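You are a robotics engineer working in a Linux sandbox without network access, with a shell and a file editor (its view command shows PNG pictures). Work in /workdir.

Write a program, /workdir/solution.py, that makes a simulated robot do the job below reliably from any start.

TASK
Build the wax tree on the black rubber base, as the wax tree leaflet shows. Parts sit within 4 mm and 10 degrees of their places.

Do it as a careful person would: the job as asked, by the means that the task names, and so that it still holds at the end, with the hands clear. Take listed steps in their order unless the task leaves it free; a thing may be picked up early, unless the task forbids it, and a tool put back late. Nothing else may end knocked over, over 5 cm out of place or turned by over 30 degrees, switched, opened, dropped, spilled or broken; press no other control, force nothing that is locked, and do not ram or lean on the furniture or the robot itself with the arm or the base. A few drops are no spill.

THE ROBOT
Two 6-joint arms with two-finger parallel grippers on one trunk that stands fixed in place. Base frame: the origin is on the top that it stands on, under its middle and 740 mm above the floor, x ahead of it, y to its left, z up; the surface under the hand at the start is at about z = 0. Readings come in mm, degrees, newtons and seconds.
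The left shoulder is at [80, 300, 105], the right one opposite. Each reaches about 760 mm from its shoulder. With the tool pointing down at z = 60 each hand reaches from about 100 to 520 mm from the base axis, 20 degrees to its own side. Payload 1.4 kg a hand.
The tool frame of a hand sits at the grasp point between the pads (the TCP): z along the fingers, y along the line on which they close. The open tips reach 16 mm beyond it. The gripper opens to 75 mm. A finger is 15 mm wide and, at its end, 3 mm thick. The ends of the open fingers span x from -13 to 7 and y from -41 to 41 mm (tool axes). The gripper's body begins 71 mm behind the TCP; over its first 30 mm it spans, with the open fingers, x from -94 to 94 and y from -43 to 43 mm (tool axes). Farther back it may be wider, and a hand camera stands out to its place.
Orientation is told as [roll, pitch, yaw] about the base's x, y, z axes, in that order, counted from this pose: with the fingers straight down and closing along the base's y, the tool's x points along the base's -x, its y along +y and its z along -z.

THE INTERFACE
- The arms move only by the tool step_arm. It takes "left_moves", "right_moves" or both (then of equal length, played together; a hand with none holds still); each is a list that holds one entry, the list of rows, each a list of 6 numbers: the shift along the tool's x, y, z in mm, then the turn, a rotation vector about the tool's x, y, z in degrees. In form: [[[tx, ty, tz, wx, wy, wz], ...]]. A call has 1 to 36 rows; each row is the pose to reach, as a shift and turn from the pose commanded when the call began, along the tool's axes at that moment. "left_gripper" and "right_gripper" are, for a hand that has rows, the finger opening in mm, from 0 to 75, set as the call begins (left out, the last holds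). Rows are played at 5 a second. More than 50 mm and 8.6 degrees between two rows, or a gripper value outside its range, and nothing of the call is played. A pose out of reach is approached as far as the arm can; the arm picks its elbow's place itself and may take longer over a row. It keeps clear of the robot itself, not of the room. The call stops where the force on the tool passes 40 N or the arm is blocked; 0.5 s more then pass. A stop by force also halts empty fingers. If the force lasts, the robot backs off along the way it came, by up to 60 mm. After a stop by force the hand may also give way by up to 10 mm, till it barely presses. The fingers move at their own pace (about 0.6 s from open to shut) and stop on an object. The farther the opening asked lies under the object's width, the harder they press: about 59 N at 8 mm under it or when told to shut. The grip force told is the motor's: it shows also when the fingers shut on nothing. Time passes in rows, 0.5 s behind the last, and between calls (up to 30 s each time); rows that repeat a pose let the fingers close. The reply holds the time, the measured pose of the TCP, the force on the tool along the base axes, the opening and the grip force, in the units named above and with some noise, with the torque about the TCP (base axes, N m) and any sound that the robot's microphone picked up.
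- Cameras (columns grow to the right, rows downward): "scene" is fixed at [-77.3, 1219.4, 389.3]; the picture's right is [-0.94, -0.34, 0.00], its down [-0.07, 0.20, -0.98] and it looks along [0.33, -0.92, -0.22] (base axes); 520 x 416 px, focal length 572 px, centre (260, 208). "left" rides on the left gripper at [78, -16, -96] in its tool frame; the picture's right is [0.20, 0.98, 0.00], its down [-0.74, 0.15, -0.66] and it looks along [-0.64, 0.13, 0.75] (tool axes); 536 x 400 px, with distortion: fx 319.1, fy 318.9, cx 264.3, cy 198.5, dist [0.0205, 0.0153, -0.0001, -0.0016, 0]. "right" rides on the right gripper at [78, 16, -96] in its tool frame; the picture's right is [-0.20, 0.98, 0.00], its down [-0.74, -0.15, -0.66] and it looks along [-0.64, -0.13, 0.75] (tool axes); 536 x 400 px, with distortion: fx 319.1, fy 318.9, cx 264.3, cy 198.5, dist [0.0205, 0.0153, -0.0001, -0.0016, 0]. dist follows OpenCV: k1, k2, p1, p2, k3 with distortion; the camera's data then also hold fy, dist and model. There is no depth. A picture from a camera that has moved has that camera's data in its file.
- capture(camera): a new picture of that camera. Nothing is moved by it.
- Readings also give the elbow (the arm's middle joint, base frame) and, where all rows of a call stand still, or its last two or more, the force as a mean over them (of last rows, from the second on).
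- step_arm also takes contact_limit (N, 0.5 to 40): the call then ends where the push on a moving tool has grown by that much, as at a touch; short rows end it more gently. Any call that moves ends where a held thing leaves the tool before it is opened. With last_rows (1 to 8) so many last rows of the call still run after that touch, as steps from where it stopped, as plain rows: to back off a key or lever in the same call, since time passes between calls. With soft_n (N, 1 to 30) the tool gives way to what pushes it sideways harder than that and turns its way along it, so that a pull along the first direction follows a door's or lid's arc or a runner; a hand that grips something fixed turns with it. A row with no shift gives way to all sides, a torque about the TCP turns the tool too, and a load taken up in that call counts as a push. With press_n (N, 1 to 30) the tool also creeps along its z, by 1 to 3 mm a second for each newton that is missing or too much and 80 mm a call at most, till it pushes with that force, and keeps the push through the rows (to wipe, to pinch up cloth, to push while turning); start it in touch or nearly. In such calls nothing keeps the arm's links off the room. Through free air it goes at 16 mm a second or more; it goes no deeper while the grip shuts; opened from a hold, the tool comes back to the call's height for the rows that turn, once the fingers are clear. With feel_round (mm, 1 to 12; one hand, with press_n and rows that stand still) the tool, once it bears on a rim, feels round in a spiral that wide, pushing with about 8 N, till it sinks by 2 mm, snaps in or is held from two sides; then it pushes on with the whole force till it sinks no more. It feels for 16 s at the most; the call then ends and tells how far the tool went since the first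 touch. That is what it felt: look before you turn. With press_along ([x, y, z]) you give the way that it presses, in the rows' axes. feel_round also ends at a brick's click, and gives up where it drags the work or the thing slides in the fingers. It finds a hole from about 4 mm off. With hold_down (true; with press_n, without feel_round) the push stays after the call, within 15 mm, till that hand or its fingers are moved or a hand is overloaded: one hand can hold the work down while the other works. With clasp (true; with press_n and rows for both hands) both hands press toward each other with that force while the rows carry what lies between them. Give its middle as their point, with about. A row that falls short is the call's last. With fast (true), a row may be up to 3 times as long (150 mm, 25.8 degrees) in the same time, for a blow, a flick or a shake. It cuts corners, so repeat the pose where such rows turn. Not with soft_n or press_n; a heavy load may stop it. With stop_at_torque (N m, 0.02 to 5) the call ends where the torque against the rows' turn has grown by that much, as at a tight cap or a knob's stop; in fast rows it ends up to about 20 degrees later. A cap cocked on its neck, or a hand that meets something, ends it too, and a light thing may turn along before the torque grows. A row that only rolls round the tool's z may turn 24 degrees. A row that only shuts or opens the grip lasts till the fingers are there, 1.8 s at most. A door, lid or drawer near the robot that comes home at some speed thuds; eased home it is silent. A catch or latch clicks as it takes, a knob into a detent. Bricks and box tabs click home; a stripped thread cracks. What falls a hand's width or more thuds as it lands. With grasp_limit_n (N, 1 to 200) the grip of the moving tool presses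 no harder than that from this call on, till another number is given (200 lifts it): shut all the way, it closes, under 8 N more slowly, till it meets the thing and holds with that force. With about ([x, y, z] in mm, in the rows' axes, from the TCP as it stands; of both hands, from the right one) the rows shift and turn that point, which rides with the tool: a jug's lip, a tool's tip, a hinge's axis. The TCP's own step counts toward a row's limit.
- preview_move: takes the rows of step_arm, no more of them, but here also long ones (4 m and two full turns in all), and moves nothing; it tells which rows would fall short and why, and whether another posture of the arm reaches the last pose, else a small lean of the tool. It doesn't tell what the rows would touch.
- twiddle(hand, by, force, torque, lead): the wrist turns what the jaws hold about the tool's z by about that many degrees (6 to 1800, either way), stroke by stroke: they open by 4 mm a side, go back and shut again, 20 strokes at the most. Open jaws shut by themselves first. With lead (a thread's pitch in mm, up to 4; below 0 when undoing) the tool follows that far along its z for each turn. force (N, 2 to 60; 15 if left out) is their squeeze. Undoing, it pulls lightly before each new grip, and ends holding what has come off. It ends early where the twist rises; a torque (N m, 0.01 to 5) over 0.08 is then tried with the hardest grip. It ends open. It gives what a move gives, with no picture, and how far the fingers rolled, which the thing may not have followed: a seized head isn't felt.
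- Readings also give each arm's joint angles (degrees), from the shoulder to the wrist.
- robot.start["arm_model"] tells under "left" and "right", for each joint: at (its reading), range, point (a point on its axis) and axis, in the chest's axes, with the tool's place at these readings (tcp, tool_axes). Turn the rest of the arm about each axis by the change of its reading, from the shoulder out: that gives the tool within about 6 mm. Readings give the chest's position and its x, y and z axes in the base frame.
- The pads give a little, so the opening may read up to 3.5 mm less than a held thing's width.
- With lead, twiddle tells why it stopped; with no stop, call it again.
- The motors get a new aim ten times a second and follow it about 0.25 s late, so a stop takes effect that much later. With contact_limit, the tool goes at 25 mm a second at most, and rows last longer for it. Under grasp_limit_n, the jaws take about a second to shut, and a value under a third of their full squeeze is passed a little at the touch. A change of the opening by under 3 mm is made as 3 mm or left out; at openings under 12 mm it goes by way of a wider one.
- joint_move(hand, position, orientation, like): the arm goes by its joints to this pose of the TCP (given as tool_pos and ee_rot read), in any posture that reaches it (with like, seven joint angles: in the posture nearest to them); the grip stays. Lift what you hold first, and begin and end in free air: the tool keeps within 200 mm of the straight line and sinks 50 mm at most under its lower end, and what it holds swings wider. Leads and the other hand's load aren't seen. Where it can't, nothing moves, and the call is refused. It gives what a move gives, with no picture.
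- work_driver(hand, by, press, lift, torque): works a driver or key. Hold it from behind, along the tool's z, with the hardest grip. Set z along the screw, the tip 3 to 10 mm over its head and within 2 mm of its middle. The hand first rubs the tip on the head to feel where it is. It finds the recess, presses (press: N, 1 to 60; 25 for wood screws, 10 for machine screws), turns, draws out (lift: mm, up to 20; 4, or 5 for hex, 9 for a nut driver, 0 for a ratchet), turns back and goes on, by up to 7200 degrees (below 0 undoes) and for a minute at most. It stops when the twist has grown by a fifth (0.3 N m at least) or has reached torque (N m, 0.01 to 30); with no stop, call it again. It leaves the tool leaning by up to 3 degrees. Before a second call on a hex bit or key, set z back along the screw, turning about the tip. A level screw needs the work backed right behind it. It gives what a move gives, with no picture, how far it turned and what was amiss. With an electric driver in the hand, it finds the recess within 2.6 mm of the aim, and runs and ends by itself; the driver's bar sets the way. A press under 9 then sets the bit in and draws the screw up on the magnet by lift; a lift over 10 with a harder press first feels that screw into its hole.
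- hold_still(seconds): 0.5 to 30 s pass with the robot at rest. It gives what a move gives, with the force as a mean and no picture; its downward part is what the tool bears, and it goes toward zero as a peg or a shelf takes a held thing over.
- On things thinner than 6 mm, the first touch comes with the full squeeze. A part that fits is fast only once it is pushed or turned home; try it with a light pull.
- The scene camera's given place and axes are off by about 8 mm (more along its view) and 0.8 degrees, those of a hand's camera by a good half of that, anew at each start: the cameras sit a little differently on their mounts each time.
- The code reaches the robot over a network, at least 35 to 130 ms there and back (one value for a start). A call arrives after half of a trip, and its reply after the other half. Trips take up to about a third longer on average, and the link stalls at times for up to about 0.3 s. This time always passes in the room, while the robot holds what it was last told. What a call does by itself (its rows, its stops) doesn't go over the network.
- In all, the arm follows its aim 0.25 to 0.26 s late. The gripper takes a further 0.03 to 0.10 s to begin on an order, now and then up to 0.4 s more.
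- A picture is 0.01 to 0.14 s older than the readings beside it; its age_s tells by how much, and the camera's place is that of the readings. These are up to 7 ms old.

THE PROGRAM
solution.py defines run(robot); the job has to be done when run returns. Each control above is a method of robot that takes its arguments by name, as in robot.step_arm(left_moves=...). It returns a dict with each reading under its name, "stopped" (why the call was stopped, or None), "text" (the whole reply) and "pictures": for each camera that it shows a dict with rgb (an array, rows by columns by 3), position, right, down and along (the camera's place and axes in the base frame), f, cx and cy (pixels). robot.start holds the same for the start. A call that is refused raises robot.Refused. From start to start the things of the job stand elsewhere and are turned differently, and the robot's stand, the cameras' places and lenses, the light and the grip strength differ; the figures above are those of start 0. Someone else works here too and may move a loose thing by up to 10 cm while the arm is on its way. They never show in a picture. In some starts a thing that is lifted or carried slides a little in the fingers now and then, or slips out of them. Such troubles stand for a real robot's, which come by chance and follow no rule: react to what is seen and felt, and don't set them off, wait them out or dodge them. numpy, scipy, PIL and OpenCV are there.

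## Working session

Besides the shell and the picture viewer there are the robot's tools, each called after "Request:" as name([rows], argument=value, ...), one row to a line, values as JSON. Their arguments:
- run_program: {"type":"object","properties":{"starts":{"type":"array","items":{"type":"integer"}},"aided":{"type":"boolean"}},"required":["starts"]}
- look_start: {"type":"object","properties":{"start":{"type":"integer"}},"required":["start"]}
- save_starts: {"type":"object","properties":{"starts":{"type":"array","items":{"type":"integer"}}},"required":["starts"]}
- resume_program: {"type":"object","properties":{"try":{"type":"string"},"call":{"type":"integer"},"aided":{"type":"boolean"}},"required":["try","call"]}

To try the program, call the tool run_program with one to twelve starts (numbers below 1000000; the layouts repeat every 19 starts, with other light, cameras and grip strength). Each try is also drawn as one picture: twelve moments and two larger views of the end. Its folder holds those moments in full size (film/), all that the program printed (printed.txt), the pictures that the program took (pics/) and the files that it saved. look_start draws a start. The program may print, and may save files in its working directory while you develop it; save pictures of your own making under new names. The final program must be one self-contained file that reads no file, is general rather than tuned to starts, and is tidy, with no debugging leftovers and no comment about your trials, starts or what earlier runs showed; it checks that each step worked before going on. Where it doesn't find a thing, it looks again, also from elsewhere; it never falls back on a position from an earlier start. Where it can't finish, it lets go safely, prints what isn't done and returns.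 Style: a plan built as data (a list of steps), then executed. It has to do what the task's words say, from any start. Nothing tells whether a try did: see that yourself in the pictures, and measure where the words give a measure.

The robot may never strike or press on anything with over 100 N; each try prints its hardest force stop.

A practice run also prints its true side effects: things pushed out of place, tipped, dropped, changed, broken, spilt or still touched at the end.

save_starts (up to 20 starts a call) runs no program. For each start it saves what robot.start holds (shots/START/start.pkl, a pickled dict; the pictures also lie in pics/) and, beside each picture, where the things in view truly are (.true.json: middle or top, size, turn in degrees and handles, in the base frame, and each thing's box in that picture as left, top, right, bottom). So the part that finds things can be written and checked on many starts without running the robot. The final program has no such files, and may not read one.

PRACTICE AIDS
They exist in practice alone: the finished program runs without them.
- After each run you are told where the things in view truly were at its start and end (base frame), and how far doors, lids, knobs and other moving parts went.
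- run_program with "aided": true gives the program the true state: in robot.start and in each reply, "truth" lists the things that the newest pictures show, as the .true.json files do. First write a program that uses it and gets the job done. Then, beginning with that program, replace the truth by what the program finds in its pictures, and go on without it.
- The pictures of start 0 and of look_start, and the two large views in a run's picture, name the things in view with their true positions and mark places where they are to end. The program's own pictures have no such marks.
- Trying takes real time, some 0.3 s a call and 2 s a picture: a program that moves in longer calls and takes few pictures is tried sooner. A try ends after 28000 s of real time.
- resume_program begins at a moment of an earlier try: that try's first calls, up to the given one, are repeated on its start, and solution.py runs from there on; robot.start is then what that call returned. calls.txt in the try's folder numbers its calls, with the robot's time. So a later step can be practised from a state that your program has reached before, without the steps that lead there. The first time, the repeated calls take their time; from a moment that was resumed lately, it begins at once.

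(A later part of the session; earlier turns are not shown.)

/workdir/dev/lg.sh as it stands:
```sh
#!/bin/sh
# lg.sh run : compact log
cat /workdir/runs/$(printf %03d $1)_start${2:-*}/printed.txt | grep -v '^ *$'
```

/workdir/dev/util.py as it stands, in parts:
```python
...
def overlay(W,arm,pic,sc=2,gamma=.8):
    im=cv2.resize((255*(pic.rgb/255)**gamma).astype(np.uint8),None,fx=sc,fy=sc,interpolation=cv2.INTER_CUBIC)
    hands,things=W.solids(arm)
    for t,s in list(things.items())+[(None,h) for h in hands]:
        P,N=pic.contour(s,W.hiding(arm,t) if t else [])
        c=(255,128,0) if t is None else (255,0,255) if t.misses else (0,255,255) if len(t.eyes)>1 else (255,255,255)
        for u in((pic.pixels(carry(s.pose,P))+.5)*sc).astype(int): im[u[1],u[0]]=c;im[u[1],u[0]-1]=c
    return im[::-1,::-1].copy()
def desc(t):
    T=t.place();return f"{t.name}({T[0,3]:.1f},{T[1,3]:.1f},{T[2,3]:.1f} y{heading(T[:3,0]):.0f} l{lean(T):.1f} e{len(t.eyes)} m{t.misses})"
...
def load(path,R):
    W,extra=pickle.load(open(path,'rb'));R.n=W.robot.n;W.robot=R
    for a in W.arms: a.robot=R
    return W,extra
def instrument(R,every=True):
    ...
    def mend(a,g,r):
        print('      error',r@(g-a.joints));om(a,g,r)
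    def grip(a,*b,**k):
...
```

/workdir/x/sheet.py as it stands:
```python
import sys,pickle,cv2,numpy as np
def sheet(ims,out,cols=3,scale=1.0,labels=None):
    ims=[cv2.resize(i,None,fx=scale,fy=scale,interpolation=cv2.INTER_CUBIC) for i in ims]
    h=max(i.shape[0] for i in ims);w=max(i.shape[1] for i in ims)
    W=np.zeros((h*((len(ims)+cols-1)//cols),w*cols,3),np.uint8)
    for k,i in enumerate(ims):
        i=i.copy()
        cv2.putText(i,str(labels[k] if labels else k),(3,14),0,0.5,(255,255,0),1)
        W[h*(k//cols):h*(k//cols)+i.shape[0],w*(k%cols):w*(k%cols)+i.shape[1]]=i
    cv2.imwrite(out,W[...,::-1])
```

```bash
cd /workdir && cat > dev/sh.py <<'E'
import sys,glob,cv2
sys.path.insert(0,'/workdir/x')
from sheet import sheet
# usage: sh.py run:start cols scale n1 n2 ... (or a-b)
r,s=(sys.argv[1].split(':')+['*'])[:2]
run=glob.glob(f'/workdir/runs/{int(r):03d}_start{s}')[0]
allf={int(f.split('/o_')[1][:4]):f for f in glob.glob(run+'/o_*')}
ns=[]
for a in sys.argv[4:]:
    lo,hi=(a.split('-')*2)[:2];ns+=[n for n in sorted(allf) if int(lo)<=n<=int(hi)]
sheet([cv2.imread(allf[n])[...,::-1] for n in ns],'/workdir/v/a.png',int(sys.argv[2]),float(sys.argv[3]),[str(n) for n in ns])
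E
cat > dev/part.sh <<'E'
#!/bin/sh
# part.sh run start from to [width]
/workdir/dev/lg.sh $1 $2 | awk -v a=$3 -v b=$4 '/^[0-9]+ t/{n=$1} /^CHECKPOINT/{n=$2} n>=a&&n<=b' | cut -c1-${5:-170}
E
chmod +x dev/part.sh; dev/part.sh 19 0 584 598; echo; dev/part.sh 19 8 867 890; python3 dev/sh.py 19:0 2 0.6 586-594
```

```text
584 t743.7 look l wh0.98/126/1 dr1.00/35/4 cr1.00/14/1
      in seat [-0.02  0.2  -0.34  1.29  6.2  -0.55] sd [0.25 0.11 0.14] on [388.54  39.94 129.64  -0.08   0.06 -51.23]
CHECKPOINT 584
TREE wh(46.0 l0 y0) wh(45.6 l1 y-4) cr(3.3 l2 y0) ri(3.2 l8 y-4) ri(3.2 l8 y-5) ri(3.1 l8 y4) wh(30.2 l3 y-14) dr(3.1 l6 y-0) bu(7.7 l3 y0) cr(2.9 l4 y0) cr(3.2 l4 y3) ri
PICK 584 left drop(432.4,174.7,5.0 y93 l0.3 e18 m0) width 6 tilt 35
      glide right [  0. -28. 110.  84.   0.   0.] err [-0.3  -0.09 -0.18  0.4   0.11 -0.49] [ 206. -301.  188.] F [-0.6  0.7 -0.2]
      glide left [ -9.  21.  87.  66. -36.  80.] err [ 0.01 -0.1   0.44 -0.51 -0.01 -0.16] [432. 180. 100.] F [ 0.1  0.  -0.4]
587 t751.7 look l wh0.94/31/1 wh0.95/41/2 drMISS dr0.86/29/10 cr0.96/28/3 ri0.98/55/2 ri0.93/28/3 cr0.82/28/9
Setting a drop: the drop is not where it should be.
588 t751.7 look l wh1.00/29/2 ba1.00/80/3 wh0.93/42/1 dr0.90/29/3 dr1.00/15/4 cr0.93/30/1 ri0.98/56/1 ri0.93/30/1 cr0.83/29/3 ri0.96/25/2
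589 t751.7 look r 
CHECKPOINT 589
TREE wh(45.9 l0 y1) wh(46.0 l1 y-3) cr(3.5 l4 y0) ri(3.2 l8 y-4) ri(3.2 l8 y-5) ri(3.1 l8 y4) wh(30.2 l4 y-13) dr(3.1 l6 y-0) bu(7.7 l3 y-2) cr(2.8 l4 y0) cr(3.1 l4 y3) r
PICK 589 left drop(432.3,174.7,5.0 y93 l0.3 e18 m1) width 6 tilt 35
      glide left [ -9.  21.  87.  66. -36.  81.] err [ 0.11 -0.09 -0.1  -0.02  0.02  0.38] [433. 181. 103.] F [-0.6 -0.4  0.4]
591 t755.1 look l wh0.89/35/3 wh0.93/41/3 dr0.88/26/6 cr0.80/30/3 ri0.97/62/3 ri1.00/29/2 cr0.91/23/3
Setting a drop: the drop is not where it should be.
592 t755.1 look l wh0.93/30/1 ba1.00/77/2 wh0.93/44/0 dr0.92/26/3 cr0.80/30/1 ri1.00/63/3 ri1.00/28/2 cr0.87/23/3 ri0.89/28/2
593 t755.1 look r 
CHECKPOINT 593
TREE wh(45.9 l0 y1) wh(46.0 l1 y-3) cr(3.5 l5 y0) ri(3.2 l8 y-4) ri(3.2 l8 y-5) ri(3.1 l8 y4) wh(30.2 l4 y-13) dr(3.1 l6 y-0) bu(7.7 l3 y-2) cr(2.9 l4 y0) cr(3.1 l4 y3) r
PICK 593 left drop(432.4,174.8,5.0 y93 l0.3 e18 m1) width 6 tilt 35
      glide left [ -9.  21.  87.  65. -36.  81.] err [ 0.02 -0.13 -0.12  0.04 -0.01  0.17] [433. 181. 103.] F [ 0.3 -1.2 -0.2]
595 t758.5 look l wh0.90/30/2 wh0.98/43/1 dr0.85/26/3 cr0.81/31/0 ri0.98/63/2 ri1.00/28/2 cr0.96/23/3
Setting a drop: the drop is not where it should be.
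596 t758.5 look l wh0.90/30/1 ba1.00/77/1 wh0.98/44/0 dr0.81/26/2 cr0.73/30/0 ri0.98/58/2 ri0.96/26/1 cr0.91/23/2 ri0.90/29/2
597 t758.5 look r 
CHECKPOINT 597
TREE wh(45.9 l0 y1) wh(46.0 l1 y-3) cr(3.5 l5 y0) ri(3.2 l8 y-4) ri(3.2 l8 y-5) ri(3.1 l8 y4) wh(30.2 l4 y-13) dr(3.1 l6 y-0) bu(7.7 l3 y-3) cr(2.9 l4 y0) cr(3.2 l4 y3) r
PICK 597 left drop(432.4,174.8,5.0 y93 l0.3 e18 m1) width 6 tilt 35
      glide left [ -9.  21.  87.  65. -36.  81.] err [ 0.01 -0.13 -0.12  0.04  0.02  0.21] [433. 181. 103.] F [ 0.2 -0.5 -0.3]

867 t1340.8 look r wh1.00/97/1 dr0.96/25/2 cr1.00/20/1 dr1.00/25/0 dr1.00/30/2 cr0.92/36/0
      in seat [-0.07 -0.14 -0.44 -0.25  0.2  -1.83] sd [0.24 0.18 0.19] on [368.28 257.45 129.55  -0.01   0.14 -45.06]
CHECKPOINT 867
TREE wh(45.8 l0 y0) dr(3.1 l1 y-1) dr(3.1 l0 y-5) wh(45.9 l0 y0) dr(3.1 l1 y1) dr(3.0 l0 y-2) wh(29.5 l3 y-7) bu(8.4 l3 y-6) dr(2.9 l7 y5) cr(3.0 l0 y-0) cr(3.1 l0 y4) cr
CHECKPOINT 867
TREE wh(45.8 l0 y0) dr(3.1 l1 y-1) dr(3.1 l0 y-5) wh(45.9 l0 y0) dr(3.1 l1 y1) dr(3.0 l0 y-2) wh(29.5 l3 y-7) bu(8.4 l3 y-6) dr(2.9 l7 y5) cr(3.0 l0 y-0) cr(3.1 l0 y4) cr
PICK 867 left star(167.1,399.7,0.1 y70 l0.2 e12 m0) width 19 tilt 15
      glide left [ 16. -14.  91.  69.  -4.  20.] err [-0.25 -0.27  0.26 -0.24  0.55  0.02] [319. 382. 249.] F [-0.8 -0.3  0.5]
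      glide left [ 43. -30. 135.  67. -12.  62.] err [-0.56 -0.23  0.22 -0.26  0.23 -0.74] [165. 400.  82.] F [ 0.2 -0.7 -0.8]
870 t1347.4 look l st0.96/96/2
      glide left [ 43. -29. 142.  59. -12.  63.] err [-0.33 -0.    0.09  0.05  0.03 -0.26] [164. 400.  49.] F [ 0.  -0.3 -0.6]
872 t1349.5 look l st0.94/117/5
      glide left [ 43. -27. 148.  52. -12.  63.] err [-0.16  0.01  0.03  0.26 -0.03 -0.16] [163. 400.  20.] F [-0.5 -0.5  0. ]
874 t1351.4 look l st0.87/146/4
      error [ 2.54  3.33 -1.8   0.59 -0.55 -0.02]
      nudge [ 0.17  1.25  0.   -0.8   0.    0.41] got [ 0.01  1.17 -0.01 -0.71  0.02  0.2 ]
      grip (0,) 29.1 26.8
      grip (43,) 43.1 0.1
Setting a star: the fingers did not close on the star.
      glide left [ 43. -28. 139.  63. -12.  63.] err [-0.14 -0.31  0.4  -0.21  0.01 -0.12] [164. 401.  62.] F [-0.4 -0.6 -0.6]
879 t1358.2 look l st0.96/111/2 ba1.00/25/4
880 t1358.2 look r wh1.00/100/0 dr0.96/25/2 cr1.00/20/1 dr1.00/25/0 dr1.00/30/1 cr0.91/35/0
CHECKPOINT 880
TREE wh(45.8 l0 y0) dr(3.1 l1 y-1) dr(3.1 l0 y-5) wh(45.9 l1 y0) dr(3.1 l1 y1) dr(3.0 l0 y-2) wh(29.4 l2 y-7) bu(8.4 l3 y-6) dr(2.9 l7 y5) cr(3.0 l0 y-0) cr(3.1 l0 y4) cr
PICK 880 left star(167.0,399.9,0.1 y69 l0.2 e14 m0) width 19 tilt 15
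      glide left [ 43. -30. 135.  67. -12.  63.] err [-0.3  -0.19  0.17 -0.28  0.14 -0.05] [164. 401.  82.] F [-1.2  0.  -0.6]
882 t1360.7 look l st0.95/98/1
      glide left [ 43. -29. 142.  59. -12.  63.] err [-0.22  0.01 -0.08  0.24  0.17 -0.04] [163. 400.  50.] F [-0.6  0.5 -0.1]
884 t1362.8 look l st0.93/121/4
      glide left [ 43. -27. 148.  52. -12.  63.] err [-0.22  0.01  0.16  0.04  0.14 -0.13] [163. 400.  20.] F [-2.   0.1 -0.5]
886 t1364.7 look l st0.88/145/3
      error [ 2.19  2.37 -1.48  0.38 -0.48 -0.01]
      nudge [ 0.    1.02  0.   -0.62  0.    0.34] got [ 0.01  0.88  0.   -0.59 -0.01  0.19]
      grip (0,) 29.1 26.9
      grip (43,) 43.1 0.1
Setting a star: the fingers did not close on the star.
      glide left [ 42. -29. 139.  63. -12.  63.] err [-0.08 -0.21  0.4  -0.21  0.02 -0.09] [164. 401.  61.] F [-1.1 -0.7 -1.4]
```

View /workdir/v/a.png

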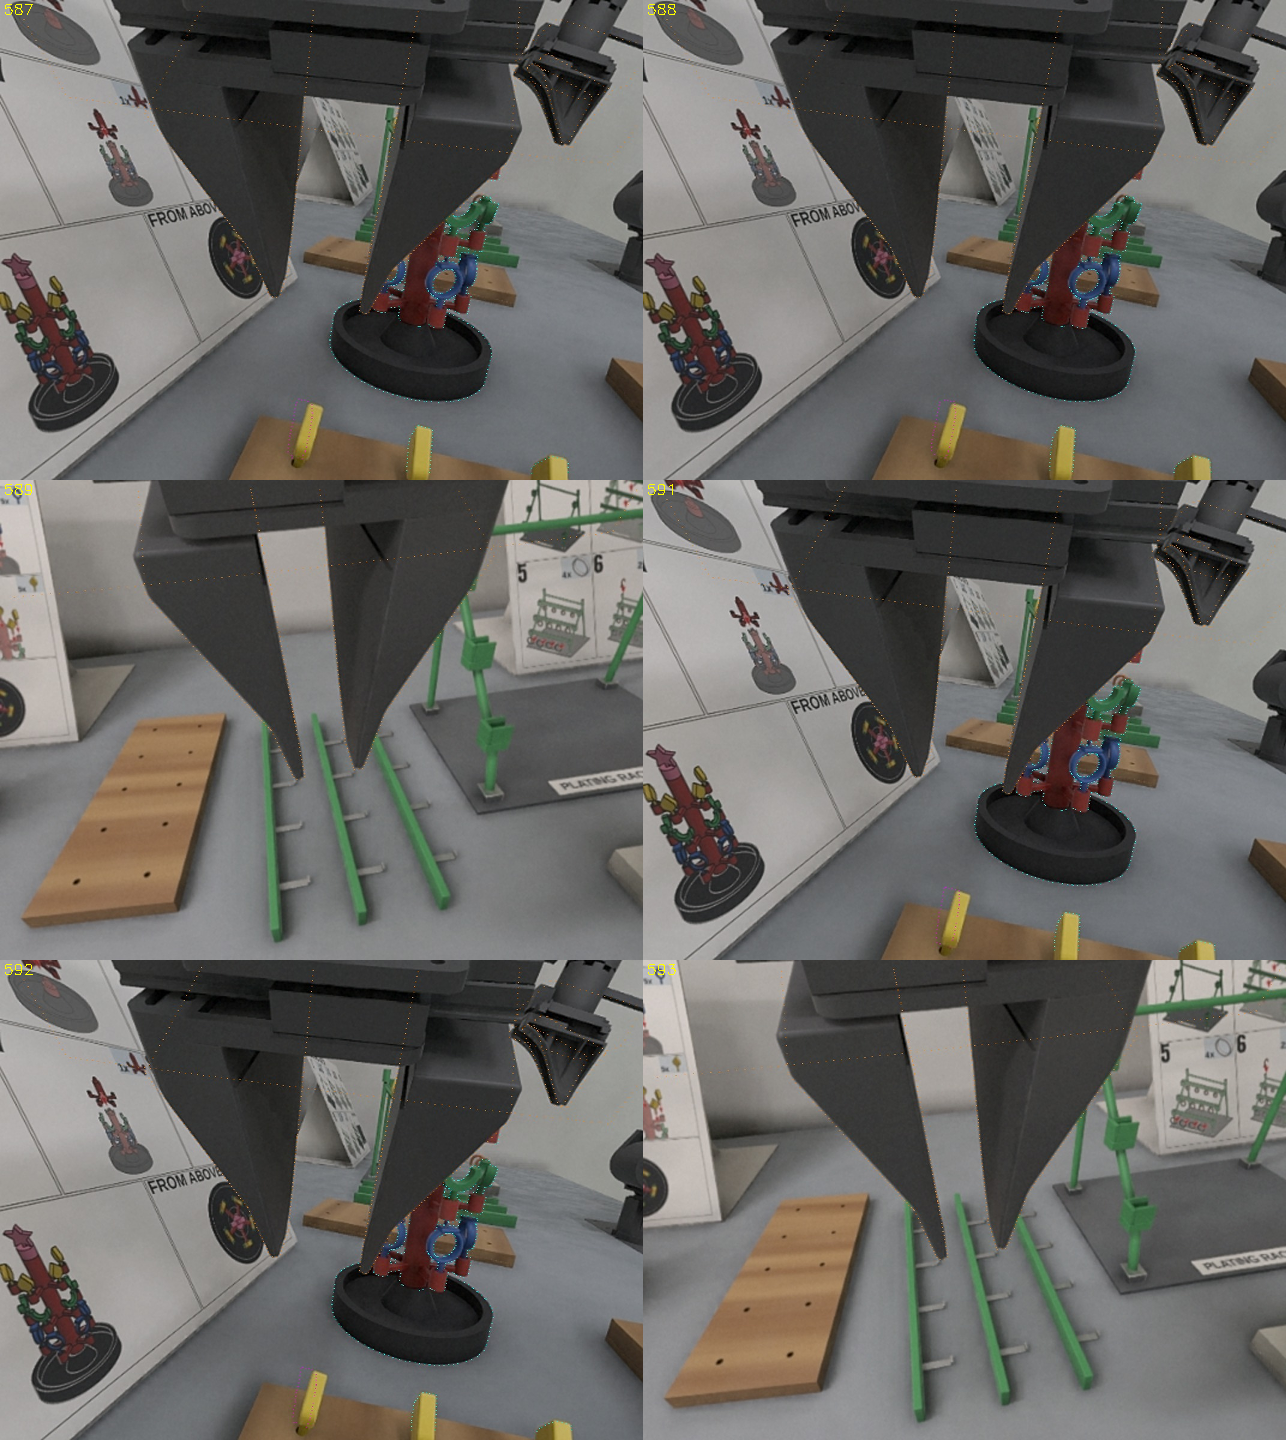

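```bash
cd /workdir && dev/lg.sh 19 4 | grep -E '^PICK|^TREE' | cut -c1-200; dev/part.sh 19 4 403 440 190 | grep -v 'nudge\|error'; python3 dev/sh.py 19:4 3 0.42 405-433
```

```text
TREE 
PICK 63 left button(315.5,586.1,-0.0 y-0 l0.0 e5 m0) width 19 tilt 20
TREE bu(8.1 l1 y2)
TREE bu(8.1 l1 y2)
PICK 117 left wheel(308.7,515.1,0.0 y10 l0.1 e8 m0) width 19 tilt 20
TREE wh(29.6 l1 y-6) bu(8.3 l1 y-5)
TREE wh(29.6 l1 y-6) bu(8.3 l1 y-5)
PICK 149 left ring(433.0,58.7,5.1 y99 l0.3 e11 m0) width 6 tilt 25
TREE ri(3.2 l7 y3) wh(29.4 l1 y-5) bu(8.3 l1 y-8)
PICK 188 left ring(387.1,51.6,5.1 y99 l0.4 e14 m0) width 6 tilt 25
TREE ri(3.1 l6 y3) ri(3.1 l7 y3) wh(29.6 l1 y-7) bu(8.4 l1 y-4)
PICK 224 left ring(250.7,29.7,5.0 y99 l0.3 e6 m0) width 6 tilt 25
TREE ri(3.0 l6 y9) ri(3.1 l6 y1) ri(2.9 l0 y-2) wh(29.8 l1 y-7) bu(8.2 l0 y-3)
PICK 259 left ring(341.8,44.3,5.0 y99 l0.2 e20 m0) width 6 tilt 25
TREE ri(3.2 l8 y9) ri(3.1 l7 y-2) ri(2.6 l7 y-1) ri(3.0 l7 y-4) wh(29.7 l1 y-7) bu(8.1 l1 y1)
PICK 295 left ring(296.6,37.3,5.1 y99 l0.3 e18 m0) width 6 tilt 25
TREE ri(3.5 l7 y10) ri(3.0 l1 y-3) ri(2.7 l0 y5) ri(3.1 l8 y-12) ri(3.1 l6 y-5) wh(29.7 l1 y-7) bu(8.1 l1 y-1)
PICK 331 left ring(343.2,246.9,41.4 y-105 l7.4 e24 m0) width 6 tilt 30
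TREE ri(3.0 l1 y3) ri(2.9 l0 y-3) ri(3.0 l0 y5) ri(3.1 l7 y16) ri(3.1 l8 y-13) wh(29.6 l1 y-5) bu(8.1 l1 y-3)
PICK 367 left ring(375.8,264.4,40.8 y153 l7.0 e23 m0) width 6 tilt 20
TREE ri(2.9 l1 y3) ri(3.0 l1 y-3) ri(3.0 l0 y5) ri(3.2 l8 y2) ri(3.1 l8 y-13) wh(29.6 l1 y-7) bu(8.2 l1 y-1)
PICK 403 left ring(403.1,240.0,40.9 y88 l7.5 e19 m0) width 6 tilt 40
TREE ri(3.1 l7 y3) ri(3.0 l0 y-3) ri(3.1 l6 y5) ri(3.1 l8 y3) wh(29.7 l0 y-8) bu(8.1 l0 y3)
TREE ri(3.1 l7 y3) ri(3.0 l0 y-3) ri(3.1 l7 y5) ri(3.1 l8 y3) wh(29.7 l0 y-8) bu(8.1 l0 y3)
403 t620.1 look r ba1.00/34/0 st1.00/48/0 wh0.95/42/2 ri0.93/46/2 ri1.00/31/1 ri1.00/29/2 dr1.00/19/1 dr0.89/19/1 dr1.00/18/1 dr1.00/18/1 dr1.00/17/1
      in seat [ 0.74  0.12 -0.15  2.84 -7.24  2.28] sd [0.32 0.14 0.15] on [372.33 233.37  37.86   0.06   0.21  -6.56]
CHECKPOINT 403
TREE ri(2.9 l1 y3) ri(3.0 l1 y-3) ri(3.0 l0 y5) ri(3.2 l8 y2) ri(3.1 l8 y-13) wh(29.6 l1 y-7) bu(8.2 l1 y-1)
PICK 403 left ring(403.1,240.0,40.9 y88 l7.5 e19 m0) width 6 tilt 40
      glide left [-7.  0. 95. 62.  0. -0.] err [ 0.02 -0.3  -0.24 -0.21  0.06 -0.08] [381. 264. 174.] F [ 0.1 -0.5 -0.1]
      glide left [ -0.  12.  89.  76. -35.  95.] err [ 0.03  0.07 -0.14  0.46 -0.08 -0.07] [399. 245. 140.] F [ 0.2 -0.2 -0.5]
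406 t627.8 look l wh0.94/81/1 ri0.95/21/5 ri0.94/31/4 ri0.97/61/3 ri0.94/81/4 ri0.99/69/1 cr0.96/57/3 cr0.96/27/1 cr0.97/32/1 cr1.00/30/1 cr1.00/30/1
      glide left [ -0.  12.  97.  68. -35.  96.] err [ 0.07  0.02  0.08  0.3   0.1  -0.18] [398. 244. 107.] F [-0.3 -0.6  0. ]
408 t630.0 look l wh0.91/186/3 ri0.97/139/0 ri0.94/69/7 ri0.98/66/10 ri0.99/96/3 ri0.96/72/1 cr1.00/51/1 cr0.97/33/1 cr1.00/27/1
      glide left [ -0.  13. 102.  62. -35.  96.] err [ 0.26  0.41 -0.5   0.79  0.04 -0.28] [399. 245.  78.] F [-0.2 -0.9  0. ]
410 t632.0 look l wh0.92/178/2 ba0.90/69/2 ri0.95/152/3 ri0.99/78/9 ri0.87/70/8 bu1.00/21/2 ri0.92/96/9 ri0.88/17/1 cr0.97/33/1
      grip (0,) 7.7 40.3
413 t635.7 look l wh0.88/204/0 ba0.89/61/2 ri0.95/154/12 ri0.96/79/6 ri*0.81/36/10 bu0.96/23/1 ri0.88/93/6 ri0.83/24/1 cr1.00/37/1
      glide left [ -0.  13.  91.  75. -35.  98.] err [ 0.05 -0.08  0.11 -0.11 -0.01  0.07] [401. 244. 130.] F [-1.4 -0.1  0.4]
415 t638.6 look l wh0.94/109/2 ri*0.86/57/13 ri0.97/62/3 0.92/61/150 ri0.92/61/12 ri0.90/81/3 0.98/88/285 ri0.98/88/15 cr0.98/43/3 cr0.96/26/2 cr1.00/26/3 cr0.97/34/0 cr0.97/30/1
in hand [-0.87  0.32  0.94  0.89 -0.42 -0.44]
      glide left [  2.  10.  95.  67. -39.  81.] err [ 0.12  0.08  0.1   0.17 -0.14  0.29] [400. 248. 128.] F [ 0.2  0.2 -0.3]
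417 t641.2 look l wh0.98/89/1 ri*0.89/56/8 ri0.97/61/3 ri0.91/23/5 ri0.95/81/2 ri1.00/77/2 cr1.00/18/2 cr0.93/28/1 cr1.00/33/1 cr1.00/23/0
      in seat [ 0.53  0.73 52.18 -0.    0.59 -0.58] sd [0.56 0.14 0.23] on [372.38 233.64  37.75   0.11   0.24  -6.56]
      glide right [ 70.  14. 103.  13. -26.  20.] err [-0.02  0.03 -0.2   0.45  0.17 -0.18] [265. 140. 131.] F [0.1 0.5 0. ]
419 t645.6 look l wh0.97/91/0 ri0.97/61/2 ri*0.90/58/8 ri0.92/24/3 ri0.98/83/2 ri1.00/76/2 cr0.94/18/2 cr0.93/28/0 cr0.94/33/0 cr1.00/23/0
      in seat [ 0.06  0.62 52.05 -0.14  0.89 -0.92] sd [0.5  0.13 0.21] on [372.42 233.62  37.77   0.1    0.19  -6.55]
420 t645.6 look r ba1.00/28/1 wh0.97/94/1 ri1.00/82/3 cr0.98/49/3 ri1.00/37/4 ri0.85/40/10 ri*0.82/50/24 cr0.95/42/1 ri0.97/30/1 dr1.00/19/2
      in seat [ 2.04  0.88 52.84 -0.1   0.75 -0.61] sd [0.21 0.1  0.11] on [372.4  233.52  37.83   0.11   0.17  -6.55]
      glide left [  1.  11. 102.  59. -38.  80.] err [ 0.14  0.1  -0.28  0.32  0.13  0.01] [402. 247.  91.] F [-0.1  0.7  0.4]
422 t648.0 look l wh0.95/202/1 ri0.94/159/3 ri0.98/65/5 0.89/55/96 ri*0.89/55/24 ri0.98/89/4 ri0.94/63/4 cr1.00/32/1
      in seat [-4.7  -0.98 13.44 -1.55  0.56 -2.88] sd [0.69 0.19 0.28] on [372.41 233.51  37.83   0.12   0.14  -6.53]
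423 t648.0 look r ba1.00/30/1 wh0.98/100/1 ri0.96/73/3 cr1.00/46/3 ri1.00/35/3 ri0.74/38/9 cr0.95/43/1 ri0.97/29/1 riMISS dr1.00/19/2
      in seat [-4.7  -0.98 13.45 -1.56  0.54 -2.88] sd [0.69 0.19 0.28] on [372.39 233.47  37.84   0.1    0.15  -6.54]
      SINK 6.8 [ 0.01  1.11 -0.01 -0.02  0.01  0.  ] F [-0.5  0.3  0.4]
426 t652.0 look l wh0.95/206/0 ba0.91/54/2 ri0.94/144/8 ri0.94/65/21 ri0.89/73/4 ri0.91/44/6 cr0.97/34/0 ri*0.97/35/7
      in seat [ 0.52  0.08  5.18 -0.18 -1.97 -1.77] sd [0.81 0.22 0.24] on [372.38 233.56  37.9    0.16   0.26  -6.58]
427 t652.0 look r ba1.00/29/0 wh0.95/95/2 ri0.98/62/2 cr1.00/49/3 ri0.88/33/8 ri0.79/38/6 cr0.95/44/1 ri0.97/30/1 dr1.00/18/1
      in seat [ 0.59  0.07  5.21 -0.2  -2.01 -1.7 ] sd [0.81 0.22 0.24] on [372.41 233.42  37.85   0.11   0.26  -6.68]
      grip (19.7,) 19.6 0.1
429 t654.0 look l wh0.96/199/0 ba0.98/55/2 ri0.93/138/9 ri0.97/62/15 riMISS ri0.89/74/6 cr0.94/33/0
      in seat [ 0.7   0.1  -0.17 -0.17 -2.01 -1.67] sd [0.91 0.41 2.02] on [372.36 233.57  37.88   0.22   0.38  -6.5 ]
430 t654.0 look r ba1.00/28/0 wh0.96/95/3 ri0.98/63/2 cr1.00/49/3 ri0.94/34/6 ri0.76/38/5 cr0.95/44/1 ri0.97/30/1 dr1.00/18/1
      in seat [ 0.6   0.09 -0.21 -0.17 -2.02 -1.69] sd [0.87 0.4  2.02] on [372.38 233.44  37.82   0.14   0.35  -6.6 ]
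      glide left [  2.  11.  92.  70. -36.  78.] err [ 0.1   0.41 -0.16  0.2   0.02  0.04] [400. 251. 131.] F [ 0.8 -0.1 -0.1]
432 t657.0 look l wh0.99/77/1 ri0.98/57/5 ri0.97/77/1 ri0.97/74/3 cr0.92/26/1 cr1.00/26/1 cr1.00/29/1 cr0.97/34/1 cr1.00/23/1 riMISS
      in seat [ 0.61  0.09 -0.21 -0.17 -2.02 -1.69] sd [0.87 0.4  2.02] on [372.26 233.59  37.83   0.15   0.19  -6.64]
433 t657.0 look r ba1.00/28/0 wh0.98/97/2 ri1.00/60/1 cr1.00/49/2 ri1.00/34/7 ri0.73/37/5 cr0.98/44/1 ri0.94/32/1 dr1.00/18/1 riMISS
      in seat [ 0.6   0.09 -0.22 -0.16 -2.04 -1.69] sd [0.87 0.4  2.02] on [372.34 233.39  37.84   0.14   0.24  -6.72]
Setting a ring: the ring is not where it should be.
434 t657.0 look l wh0.96/77/1 ri0.98/49/3 ri0.96/75/1 ri0.96/69/1 cr0.96/25/1 cr0.92/25/1 cr1.00/32/1 cr1.00/36/1 cr0.96/24/1 riMISS
435 t657.0 look r ba1.00/28/0 wh0.99/95/1 ri0.98/63/1 cr1.00/48/2 ri1.00/34/6 ri0.74/38/4 cr0.98/42/2 ri0.94/33/1 dr1.00/18/1
      glide left [ 3. -4. 95. 82. -7. 48.] err [ 0.21 -0.08  0.15  0.09 -0.08  0.03] [302. 326. 179.] F [-0.6 -0.4 -0.4]
437 t662.5 look l wh0.95/86/1 ba1.00/81/1 ri1.00/70/5 dr1.00/24/1 ri0.97/40/4 ri0.86/29/6 ri0.89/37/4 cr1.00/33/0 cr1.00/23/0
      glide left [ 13.  -5. 109.  80.  -2. -19.] err [ 0.09 -0.05 -0.18  0.03  0.14  0.06] [247. 326. 130.] F [-0.9  0.3  0.4]
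439 t667.9 look l wh0.97/61/1 ba1.00/74/1 ri0.92/89/11 ri1.00/41/5 dr0.87/23/2 dr1.00/22/2 dr0.88/24/2 dr1.00/25/6 dr0.96/25/4
      glide right [66. 22. 77. 71.  0.  0.] err [-0.04 -0.18  0.23 -0.63 -0.27  0.21] [197.  51. 127.] F [0.2 0.7 0. ]
```

View /workdir/v/a.png

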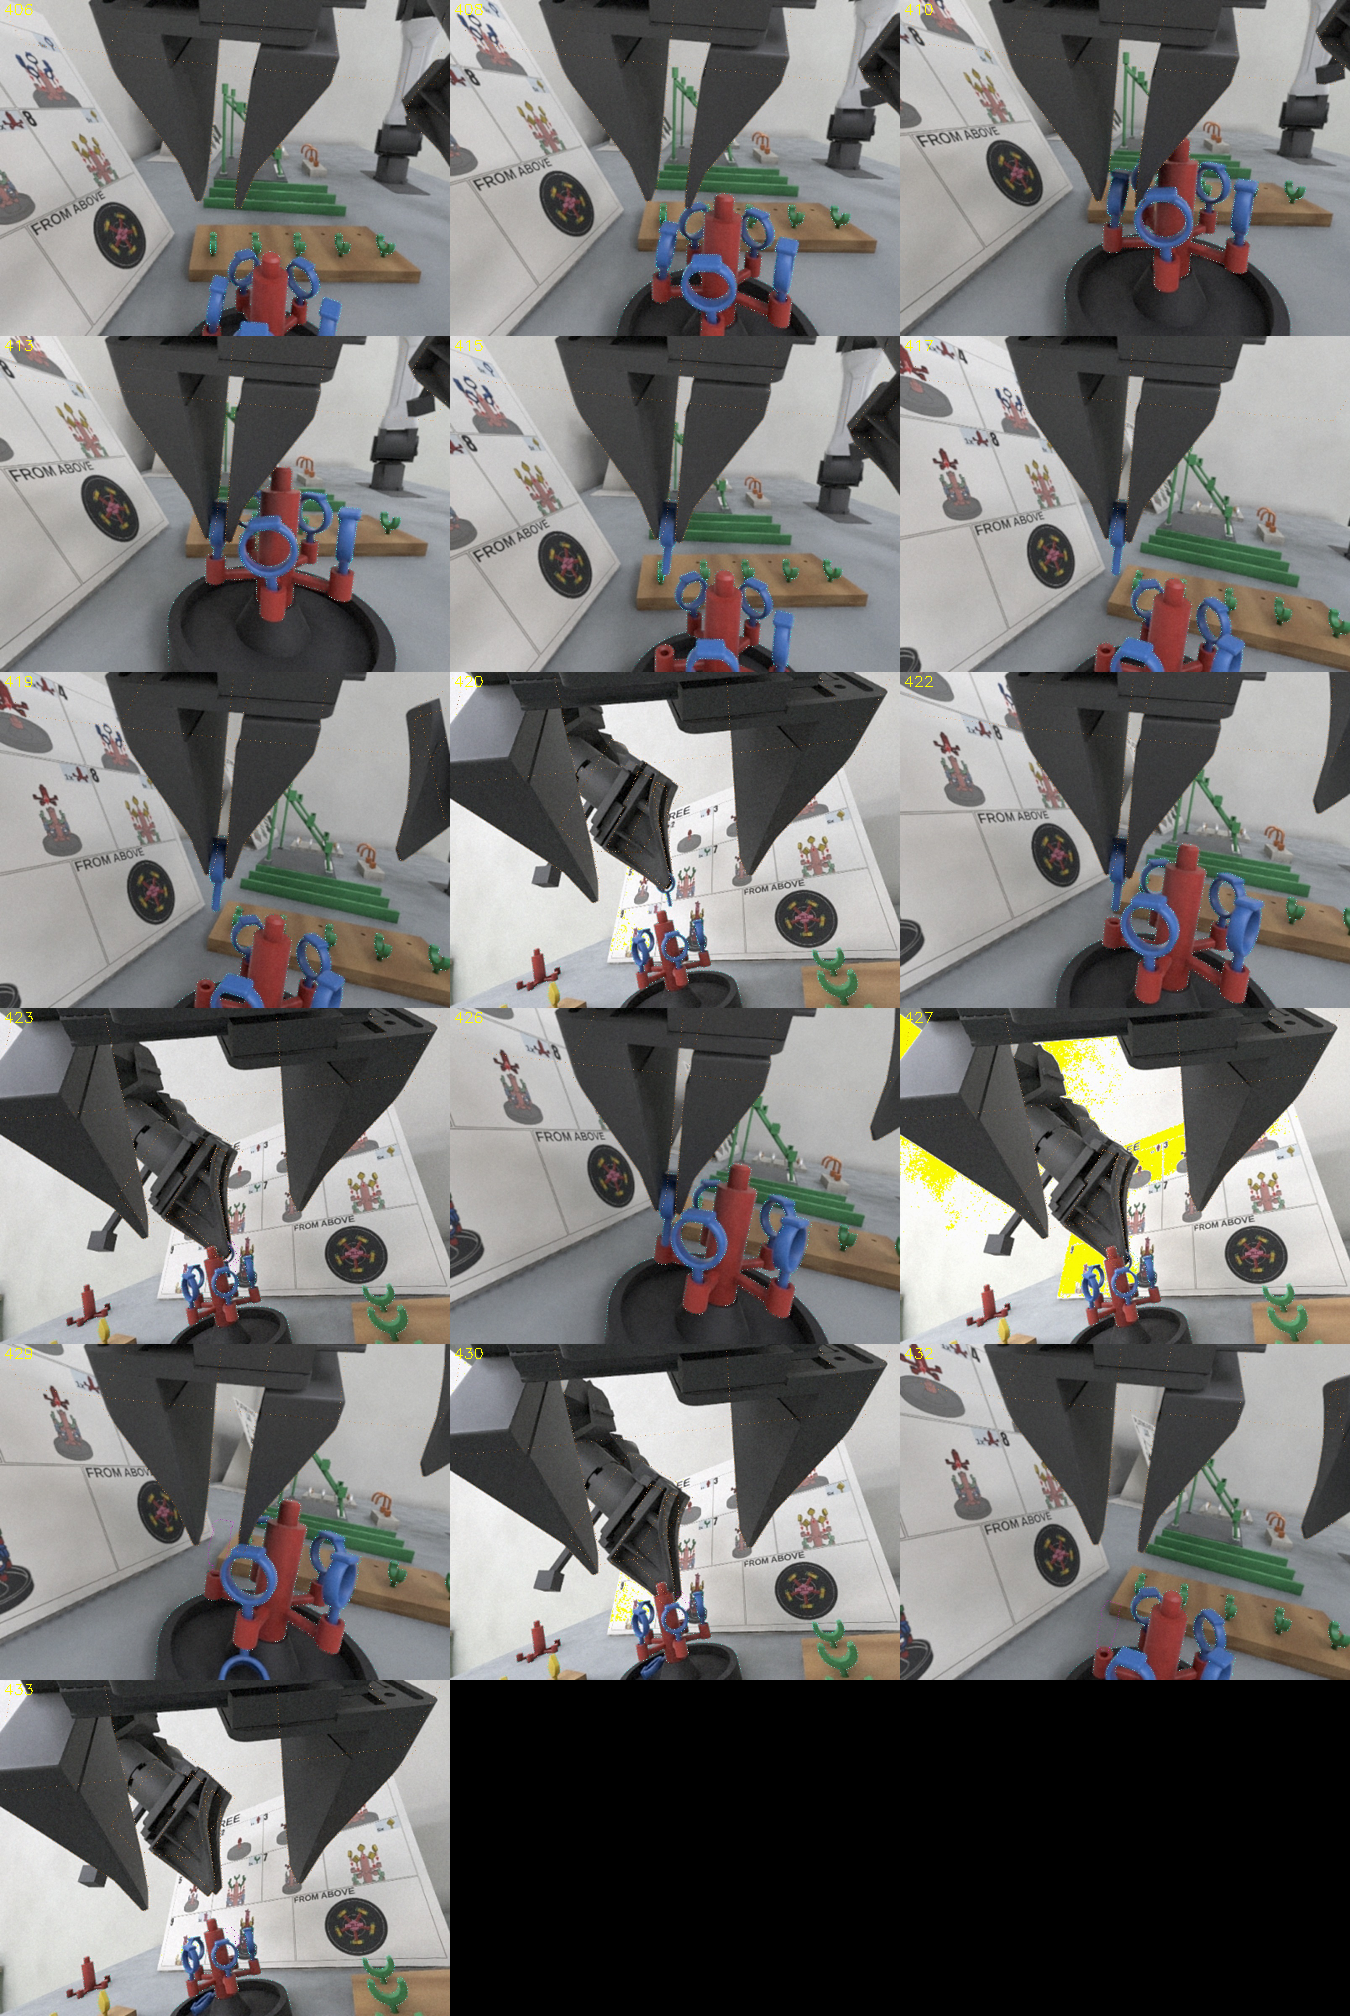

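```bash
cd /workdir && sed -i "s/print('      error',r@(g-a.joints));om(a,g,r)/print('      error',r@(g-a.joints));return om(a,g,r)/; s/im=cv2.resize((255\*(pic.rgb\/255)\*\*gamma)/im=cv2.resize((255*(pic.rgb.clip(0,255)\/255)**gamma)/" dev/util.py; dev/lg.sh 19 5 | grep -E '^PICK' | cut -c1-100;  dev/lg.sh 19 5 | grep -oE "^[0-9]+ t[0-9.]+ look .|(NEW|LOST) \[[^]]*\]" | awk '/look/{n=$1" "$4;next}{print n,$0}' | head -70 | cut -c1-200
```

```text
PICK 107 right button(112.3,-169.9,-0.0 y-0 l0.1 e4 m0) width 19 tilt 15
PICK 363 left wheel(273.1,278.8,-0.0 y41 l0.1 e19 m0) width 19 tilt 25
PICK 627 right ring(426.0,-243.7,5.1 y90 l0.5 e23 m0) width 6 tilt 25
PICK 881 right ring(379.8,-243.3,5.1 y89 l0.4 e37 m0) width 6 tilt 25
PICK 1013 right ring(288.0,-242.2,5.0 y90 l0.3 e37 m0) width 6 tilt 25
PICK 1148 right ring(242.1,-241.7,5.0 y89 l0.5 e36 m0) width 6 tilt 25
PICK 1248 right ring(334.3,-242.4,5.0 y90 l0.3 e49 m0) width 6 tilt 25
PICK 1277 left wheel(416.5,276.2,-0.0 y-5 l0.1 e38 m0) width 19 tilt 25
PICK 1317 right crescent(426.8,-193.0,4.9 y90 l0.1 e50 m0) width 6 tilt 30
PICK 1348 right crescent(288.8,-192.1,5.0 y90 l0.2 e40 m0) width 6 tilt 25
PICK 1378 right crescent(427.7,-364.0,5.0 y-2 l0.5 e2 m0) width 6 tilt 30
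PICK 1504 right crescent(242.9,-191.7,4.9 y89 l0.2 e47 m0) width 6 tilt 30
PICK 1641 right crescent(335.0,-192.4,4.9 y90 l0.3 e55 m0) width 6 tilt 30
PICK 2446 right crescent(438.5,-545.8,5.0 y92 l0.1 e2 m0) width 6 tilt 45
2 l NEW ['wheel(484.7,294.6,-0.0 y4 l0.0 e1 m0)']
4 r NEW ['crescent(390.6,-187.6,5.0 y88 l0.0 e1 m0)', 'crescent(437.0,-188.8,5.0 y88 l0.0 e1 m0)', 'ring(342.9,-235.8,5.0 y89 l0.0 e1 m0)', 'ring(389.2,-237.3,5.0 y89 l0.0 e1 m0)', 'ring(435.1,-238.9,
6 l NEW ['wheel(274.7,275.6,0.0 y42 l0.0 e1 m0)']
12 l NEW ['drop(326.0,124.5,5.0 y91 l0.0 e1 m0)', 'drop(372.0,125.1,5.0 y91 l0.0 e1 m0)']
14 l NEW ['drop(417.7,124.4,5.0 y90 l0.0 e1 m0)']
16 l NEW ['base(322.3,-28.9,-0.0 y-0 l0.0 e1 m0)', 'drop(233.6,124.6,5.0 y90 l0.0 e1 m0)', 'drop(279.6,124.9,5.0 y90 l0.0 e1 m0)']
18 l NEW ['crescent(331.3,-194.5,5.0 y89 l0.0 e1 m0)', 'crescent(377.2,-195.0,5.0 y90 l0.0 e1 m0)']
20 r NEW ['crescent(287.4,-193.1,5.0 y90 l0.0 e1 m0)']
22 r NEW ['star(291.4,-314.1,-0.0 y65 l0.0 e1 m0)', 'ring(240.2,-243.3,5.0 y89 l0.1 e1 m0)', 'ring(287.4,-243.7,5.0 y90 l0.1 e1 m0)']
25 r NEW ['crescent(241.6,-193.5,5.0 y90 l0.0 e1 m0)']
27 r NEW ['button(112.6,-170.7,-0.0 y-0 l0.0 e1 m0)']
29 l NEW ['wheel(137.3,192.7,0.0 y54 l0.0 e1 m0)']
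73 r NEW ['drop(693.2,-269.6,5.0 y131 l0.0 e1 m0)', 'drop(694.9,-236.8,5.0 y137 l0.0 e1 m0)']
77 r NEW ['drop(653.4,-196.0,5.0 y73 l0.1 e1 m0)']
79 r NEW ['drop(696.7,-196.8,5.0 y156 l0.1 e1 m0)']
83 r LOST ['drop(653.6,-195.8,5.0 y73 l0.1 e1 m1)']
170 l NEW ['wheel(417.7,274.6,0.0 y-5 l0.0 e1 m0)']
170 l LOST ['wheel(478.7,293.1,0.0 y4 l0.1 e5 m3)']
212 r NEW ['drop(670.1,-296.5,5.0 y31 l0.1 e1 m0)']
214 r NEW ['drop(694.2,-318.3,5.0 y10 l0.1 e1 m0)']
216 r NEW ['drop(651.2,-197.8,5.0 y73 l0.1 e1 m0)']
232 r LOST ['drop(651.3,-197.4,5.0 y73 l0.1 e1 m1)']
238 r LOST ['drop(661.2,-297.3,5.0 y32 l0.1 e1 m1)']
341 r NEW ['drop(654.9,-260.5,5.0 y54 l0.0 e1 m0)']
343 r NEW ['drop(658.1,-195.5,5.0 y72 l0.1 e1 m0)', 'drop(658.3,-230.7,5.0 y137 l0.1 e1 m0)', 'drop(691.0,-175.0,5.0 y-5 l0.1 e1 m0)']
343 r LOST ['drop(654.9,-260.5,5.0 y54 l0.0 e1 m1)']
345 r NEW ['drop(736.2,-197.1,5.0 y-8 l0.0 e1 m0)']
349 r NEW ['drop(671.0,-293.9,5.0 y32 l0.0 e1 m0)', 'drop(701.8,-292.2,5.0 y177 l0.0 e1 m0)']
351 r NEW ['drop(655.2,-260.5,5.0 y51 l0.1 e1 m0)']
357 r LOST ['drop(655.2,-260.2,5.0 y52 l0.1 e1 m1)']
1246 r NEW ['crescent(428.8,-363.3,5.0 y-1 l0.3 e1 m0)']
1248 r NEW ['crescent(426.3,-419.5,5.0 y0 l0.3 e1 m0)', 'crescent(365.3,-363.1,5.0 y-0 l0.2 e1 m0)']
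1381 r LOST ['crescent(426.3,-419.4,5.0 y0 l0.3 e1 m1)']
1383 r LOST ['crescent(365.3,-363.2,5.0 y-0 l0.2 e1 m1)']
1385 r LOST ['crescent(414.0,-361.2,4.9 y-1 l0.0 e1 m1)']
1504 r NEW ['drop(737.8,-182.7,5.0 y-17 l0.1 e1 m0)']
1574 r LOST ['drop(656.2,-195.9,5.0 y73 l0.2 e1 m1)']
1625 r LOST ['drop(673.3,-293.0,5.0 y34 l0.2 e1 m1)']
1677 r NEW ['crescent(116.4,373.2,5.0 y99 l0.0 e1 m0)']
1685 l LOST ['crescent(116.4,373.2,5.0 y99 l0.0 e1 m1)']
1715 r NEW ['crescent(224.4,-363.0,5.0 y-179 l0.3 e1 m0)']
1717 r LOST ['crescent(224.4,-363.0,5.0 y-179 l0.3 e1 m1)']
1774 r LOST ['drop(688.6,-316.0,5.0 y10 l0.6 e1 m1)', 'drop(656.2,-230.1,5.0 y136 l0.3 e1 m1)']
1776 r NEW ['drop(672.1,-295.8,5.0 y33 l0.1 e1 m0)']
1778 r LOST ['drop(672.1,-295.8,5.0 y33 l0.1 e1 m1)']
1780 r NEW ['drop(658.3,-229.0,5.0 y137 l0.1 e1 m0)']
1830 r NEW ['crescent(376.9,-364.1,5.0 y-1 l0.2 e1 m0)']
1832 r LOST ['crescent(376.9,-364.1,5.0 y-1 l0.2 e1 m1)']
1860 r LOST ['drop(657.8,-229.3,5.0 y137 l0.2 e1 m1)']
1864 r NEW ['drop(680.4,-291.8,5.0 y33 l0.1 e1 m0)']
1868 r NEW ['crescent(117.7,384.4,5.0 y99 l0.0 e1 m0)']
1876 l LOST ['crescent(117.7,384.4,5.0 y99 l0.0 e1 m1)']
1898 r NEW ['drop(697.8,-312.9,5.0 y11 l0.1 e1 m0)']
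1936 r NEW ['drop(661.7,-227.4,5.0 y141 l0.1 e1 m0)']
1936 r LOST ['drop(681.0,-291.4,5.0 y33 l0.1 e1 m1)']
1940 r NEW ['drop(660.6,-256.4,5.0 y64 l0.1 e1 m0)']
1942 r LOST ['drop(660.6,-256.4,5.0 y64 l0.1 e1 m1)']
2126 r NEW ['drop(658.5,-257.5,5.0 y41 l0.1 e1 m0)']
2128 r LOST ['drop(658.5,-257.5,5.0 y41 l0.1 e1 m1)']
2177 r LOST ['drop(661.0,-228.1,5.0 y138 l0.3 e1 m1)']
2254 r NEW ['drop(658.2,-256.5,5.0 y47 l0.1 e1 m0)', 'crescent(438.9,-556.7,5.0 y91 l0.0 e1 m0)']
2256 r NEW ['drop(662.8,-228.7,5.0 y141 l0.1 e1 m0)']
2256 r LOST ['drop(658.2,-256.5,5.0 y47 l0.1 e1 m1)']
2262 r LOST ['drop(690.9,-311.5,5.0 y9 l0.4 e1 m1)']
2264 r NEW ['drop(675.5,-289.3,5.0 y34 l0.0 e1 m0)', 'drop(706.7,-287.5,5.0 y177 l0.0 e1 m0)']
2272 r LOST ['drop(659.6,-228.0,5.0 y137 l0.2 e1 m1)']
2579 r NEW ['drop(657.2,-256.7,5.0 y59 l0.0 e1 m0)', 'drop(688.6,-311.6,5.0 y9 l0.1 e1 m0)']
2579 r LOST ['drop(666.0,-297.5,5.0 y31 l0.0 e1 m1)']
2581 r NEW ['drop(659.9,-228.3,5.0 y139 l0.1 e1 m0)']
2581 r LOST ['drop(657.2,-256.7,5.0 y59 l0.0 e1 m1)']
```

```bash
cd /workdir && dev/part.sh 19 5 627 650 190; dev/lg.sh 19 5 | awk '$1>=841 && $1<=852' | cut -c1-150 | head -8; python3 dev/sh.py 19:5 3 0.42 634-644; cd dev; cat > t.py <<'E'
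from util import *
class R0: pass
W,_=load('/workdir/runs/019_start5/ck_881.pkl',R0())
print([desc(t) for t in W.things if t.name=='crescent'])
E
python3 t.py
```

```text
627 t1271.2 look l 
CHECKPOINT 627
TREE wh(29.9 l1 y16) bu(8.0 l1 y-9)
PICK 627 right ring(426.0,-243.7,5.1 y90 l0.5 e23 m0) width 6 tilt 25
      glide right [  4.  22.  82.  72.  23. -84.] err [-0.03 -0.04 -0.15 -0.07 -0.11 -0.04] [ 426. -250.  105.] F [-1.3 -0.2 -0.3]
629 t1275.7 look r ri1.00/51/3 ri0.93/46/2 ri0.98/57/2 ba1.00/61/0 cr0.96/49/3 wh0.91/81/1 cr0.97/38/1 cr1.00/38/1
      glide right [  4.  22.  88.  65.  23. -84.] err [-0.05 -0.26  0.44  0.16 -0.02  0.01] [ 423. -249.   72.] F [-0.3 -0.5 -1. ]
631 t1277.8 look r ri1.00/69/3 ri0.87/63/4 ri0.99/76/2 cr1.00/46/2 ba0.98/50/0 cr1.00/41/2 wh0.89/56/2 cr1.00/37/1
      glide right [  4.  24.  93.  59.  23. -84.] err [ 0.02 -0.15  0.22  0.12 -0.01  0.06] [ 425. -248.   44.] F [0.5 0.4 0.3]
633 t1279.8 look r ri1.00/69/3 ri0.90/67/5 ri0.99/94/2 cr0.92/37/4 cr0.92/49/3 ba0.93/46/3 wh0.97/33/3
      error [ 2.33  0.61 -2.03  0.02 -0.36  0.05]
      nudge [ 0.    0.51  0.    0.    0.17 -2.51] got [ 0.07  1.24  0.   -0.01 -0.02 -2.68]
      grip (0,) 7.2 42.9
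636 t1283.5 look r ri*0.72/39/5 ri0.86/70/2 ri0.97/98/2 cr1.00/14/0 cr0.98/41/2 ba0.93/54/9 wh0.89/54/3
      glide right [  4.  23.  84.  71.  23. -87.] err [-0.03 -0.01  0.15 -0.35  0.05 -0.01] [ 427. -248.   90.] F [0.7 0.6 0.9]
638 t1286.3 look r ri*0.85/55/5 ri0.95/60/2 ri0.97/78/1 cr0.97/37/2 ba1.00/63/0 wh0.95/79/1 cr1.00/44/2 cr1.00/47/1
in hand [-2.51 -1.   -4.56  1.62 -0.92  5.84]
      glide right [ 49.   3.  92.  54.   8. -22.] err [ 0.2   0.34 -0.44 -0.02 -0.11 -0.06] [289. -26. 170.] F [-0.8  0.2 -1. ]
      glide right [ 49.   9.  94.  52.  10. -27.] err [-0.01 -0.3  -0.06  0.2   0.03  0.04] [291. -23. 127.] F [0.3 0.  0.3]
641 t1292.1 look r wh0.97/185/3 ba1.00/61/1 riMISS bu0.93/15/4 wh0.98/98/0 dr0.95/22/0 dr0.87/23/3 dr0.96/23/1 dr0.96/23/1
      in seat [ 0.01  2.87 55.46  0.08 -0.12  0.27] sd [0.67 0.28 0.3 ] on [324.31 -26.9   37.85   0.03   0.    72.46]
Setting a ring: the ring is not where it should be.
642 t1292.1 look l 
643 t1292.1 look r wh0.98/182/0 ba0.98/60/2 bu1.00/15/0 wh0.98/97/0 dr0.95/22/0 dr0.87/23/3 dr0.96/23/0 dr0.96/23/0 riMISS
      glide left [-13.   9.  81.  79.   0.   0.] err [-0.01 -0.    0.53 -0.69  0.01  0.4 ] [346. 234. 175.] F [-0.4  0.1 -1.3]
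645 t1295.8 look l wh0.92/121/1 dr1.00/24/1 dr1.00/23/1
      glide right [  0. -28. 110.  84.   0.   0.] err [ 0.11 -0.16 -0.01  0.07  0.02  0.2 ] [ 189. -300.  186.] F [ 0.3 -0.6 -0.1]
      glide left [-28.   8.  94.  71.  -7.  48.] err [ 0.14  0.15 -0.04 -0.05  0.05  0.09] [325. 174. 127.] F [0.4 0.2 0.2]
648 t1304.7 look l wh0.94/87/1 ba1.00/47/0 dr0.92/25/6 dr1.00/25/2 dr0.96/26/2 dr1.00/27/1
      glide left [-54.   9.  83.  65. -11.  25.] err [-0.09  0.28 -0.06  0.11 -0.01 -0.15] [252.   5. 170.] F [-0.7 -0.6 -0.2]
650 t1308.5 look l wh0.97/150/0 ba0.98/59/0 cr1.00/29/1 cr1.00/26/1 cr1.00/26/1 ri0.97/32/3 ri0.83/30/2 ri0.96/28/2 ri0.96/28/3
      glide left [-42.   5.  99.  79.   3.  41.] err [-0.23  0.13 -0.29  0.16 -0.12 -0.37] [259. 170. 130.] F [ 0.1 -1.   0.1]
841 t1717.6 look l cr1.00/40/1 ri1.00/37/3
845 t1729.8 look r st0.97/39/2 ri0.95/20/2 ri1.00/83/2 cr1.00/41/1
847 t1735.0 look r ba1.00/39/1 ri1.00/59/2 cr1.00/46/0
849 t1738.4 look r dr0.89/18/1 dr0.94/18/2
['crescent(380.2,-193.8,5.0 y90 l0.0 e1 m0)', 'crescent(426.5,-193.6,4.9 y90 l0.1 e34 m0)', 'crescent(334.4,-192.8,4.9 y89 l0.2 e33 m0)', 'crescent(380.3,-193.8,5.0 y90 l0.0 e1 m0)', 'crescent(288.4,-192.5,4.9 y89 l0.2 e26 m0)', 'crescent(242.3,-192.1,4.9 y89 l0.1 e28 m0)']
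```

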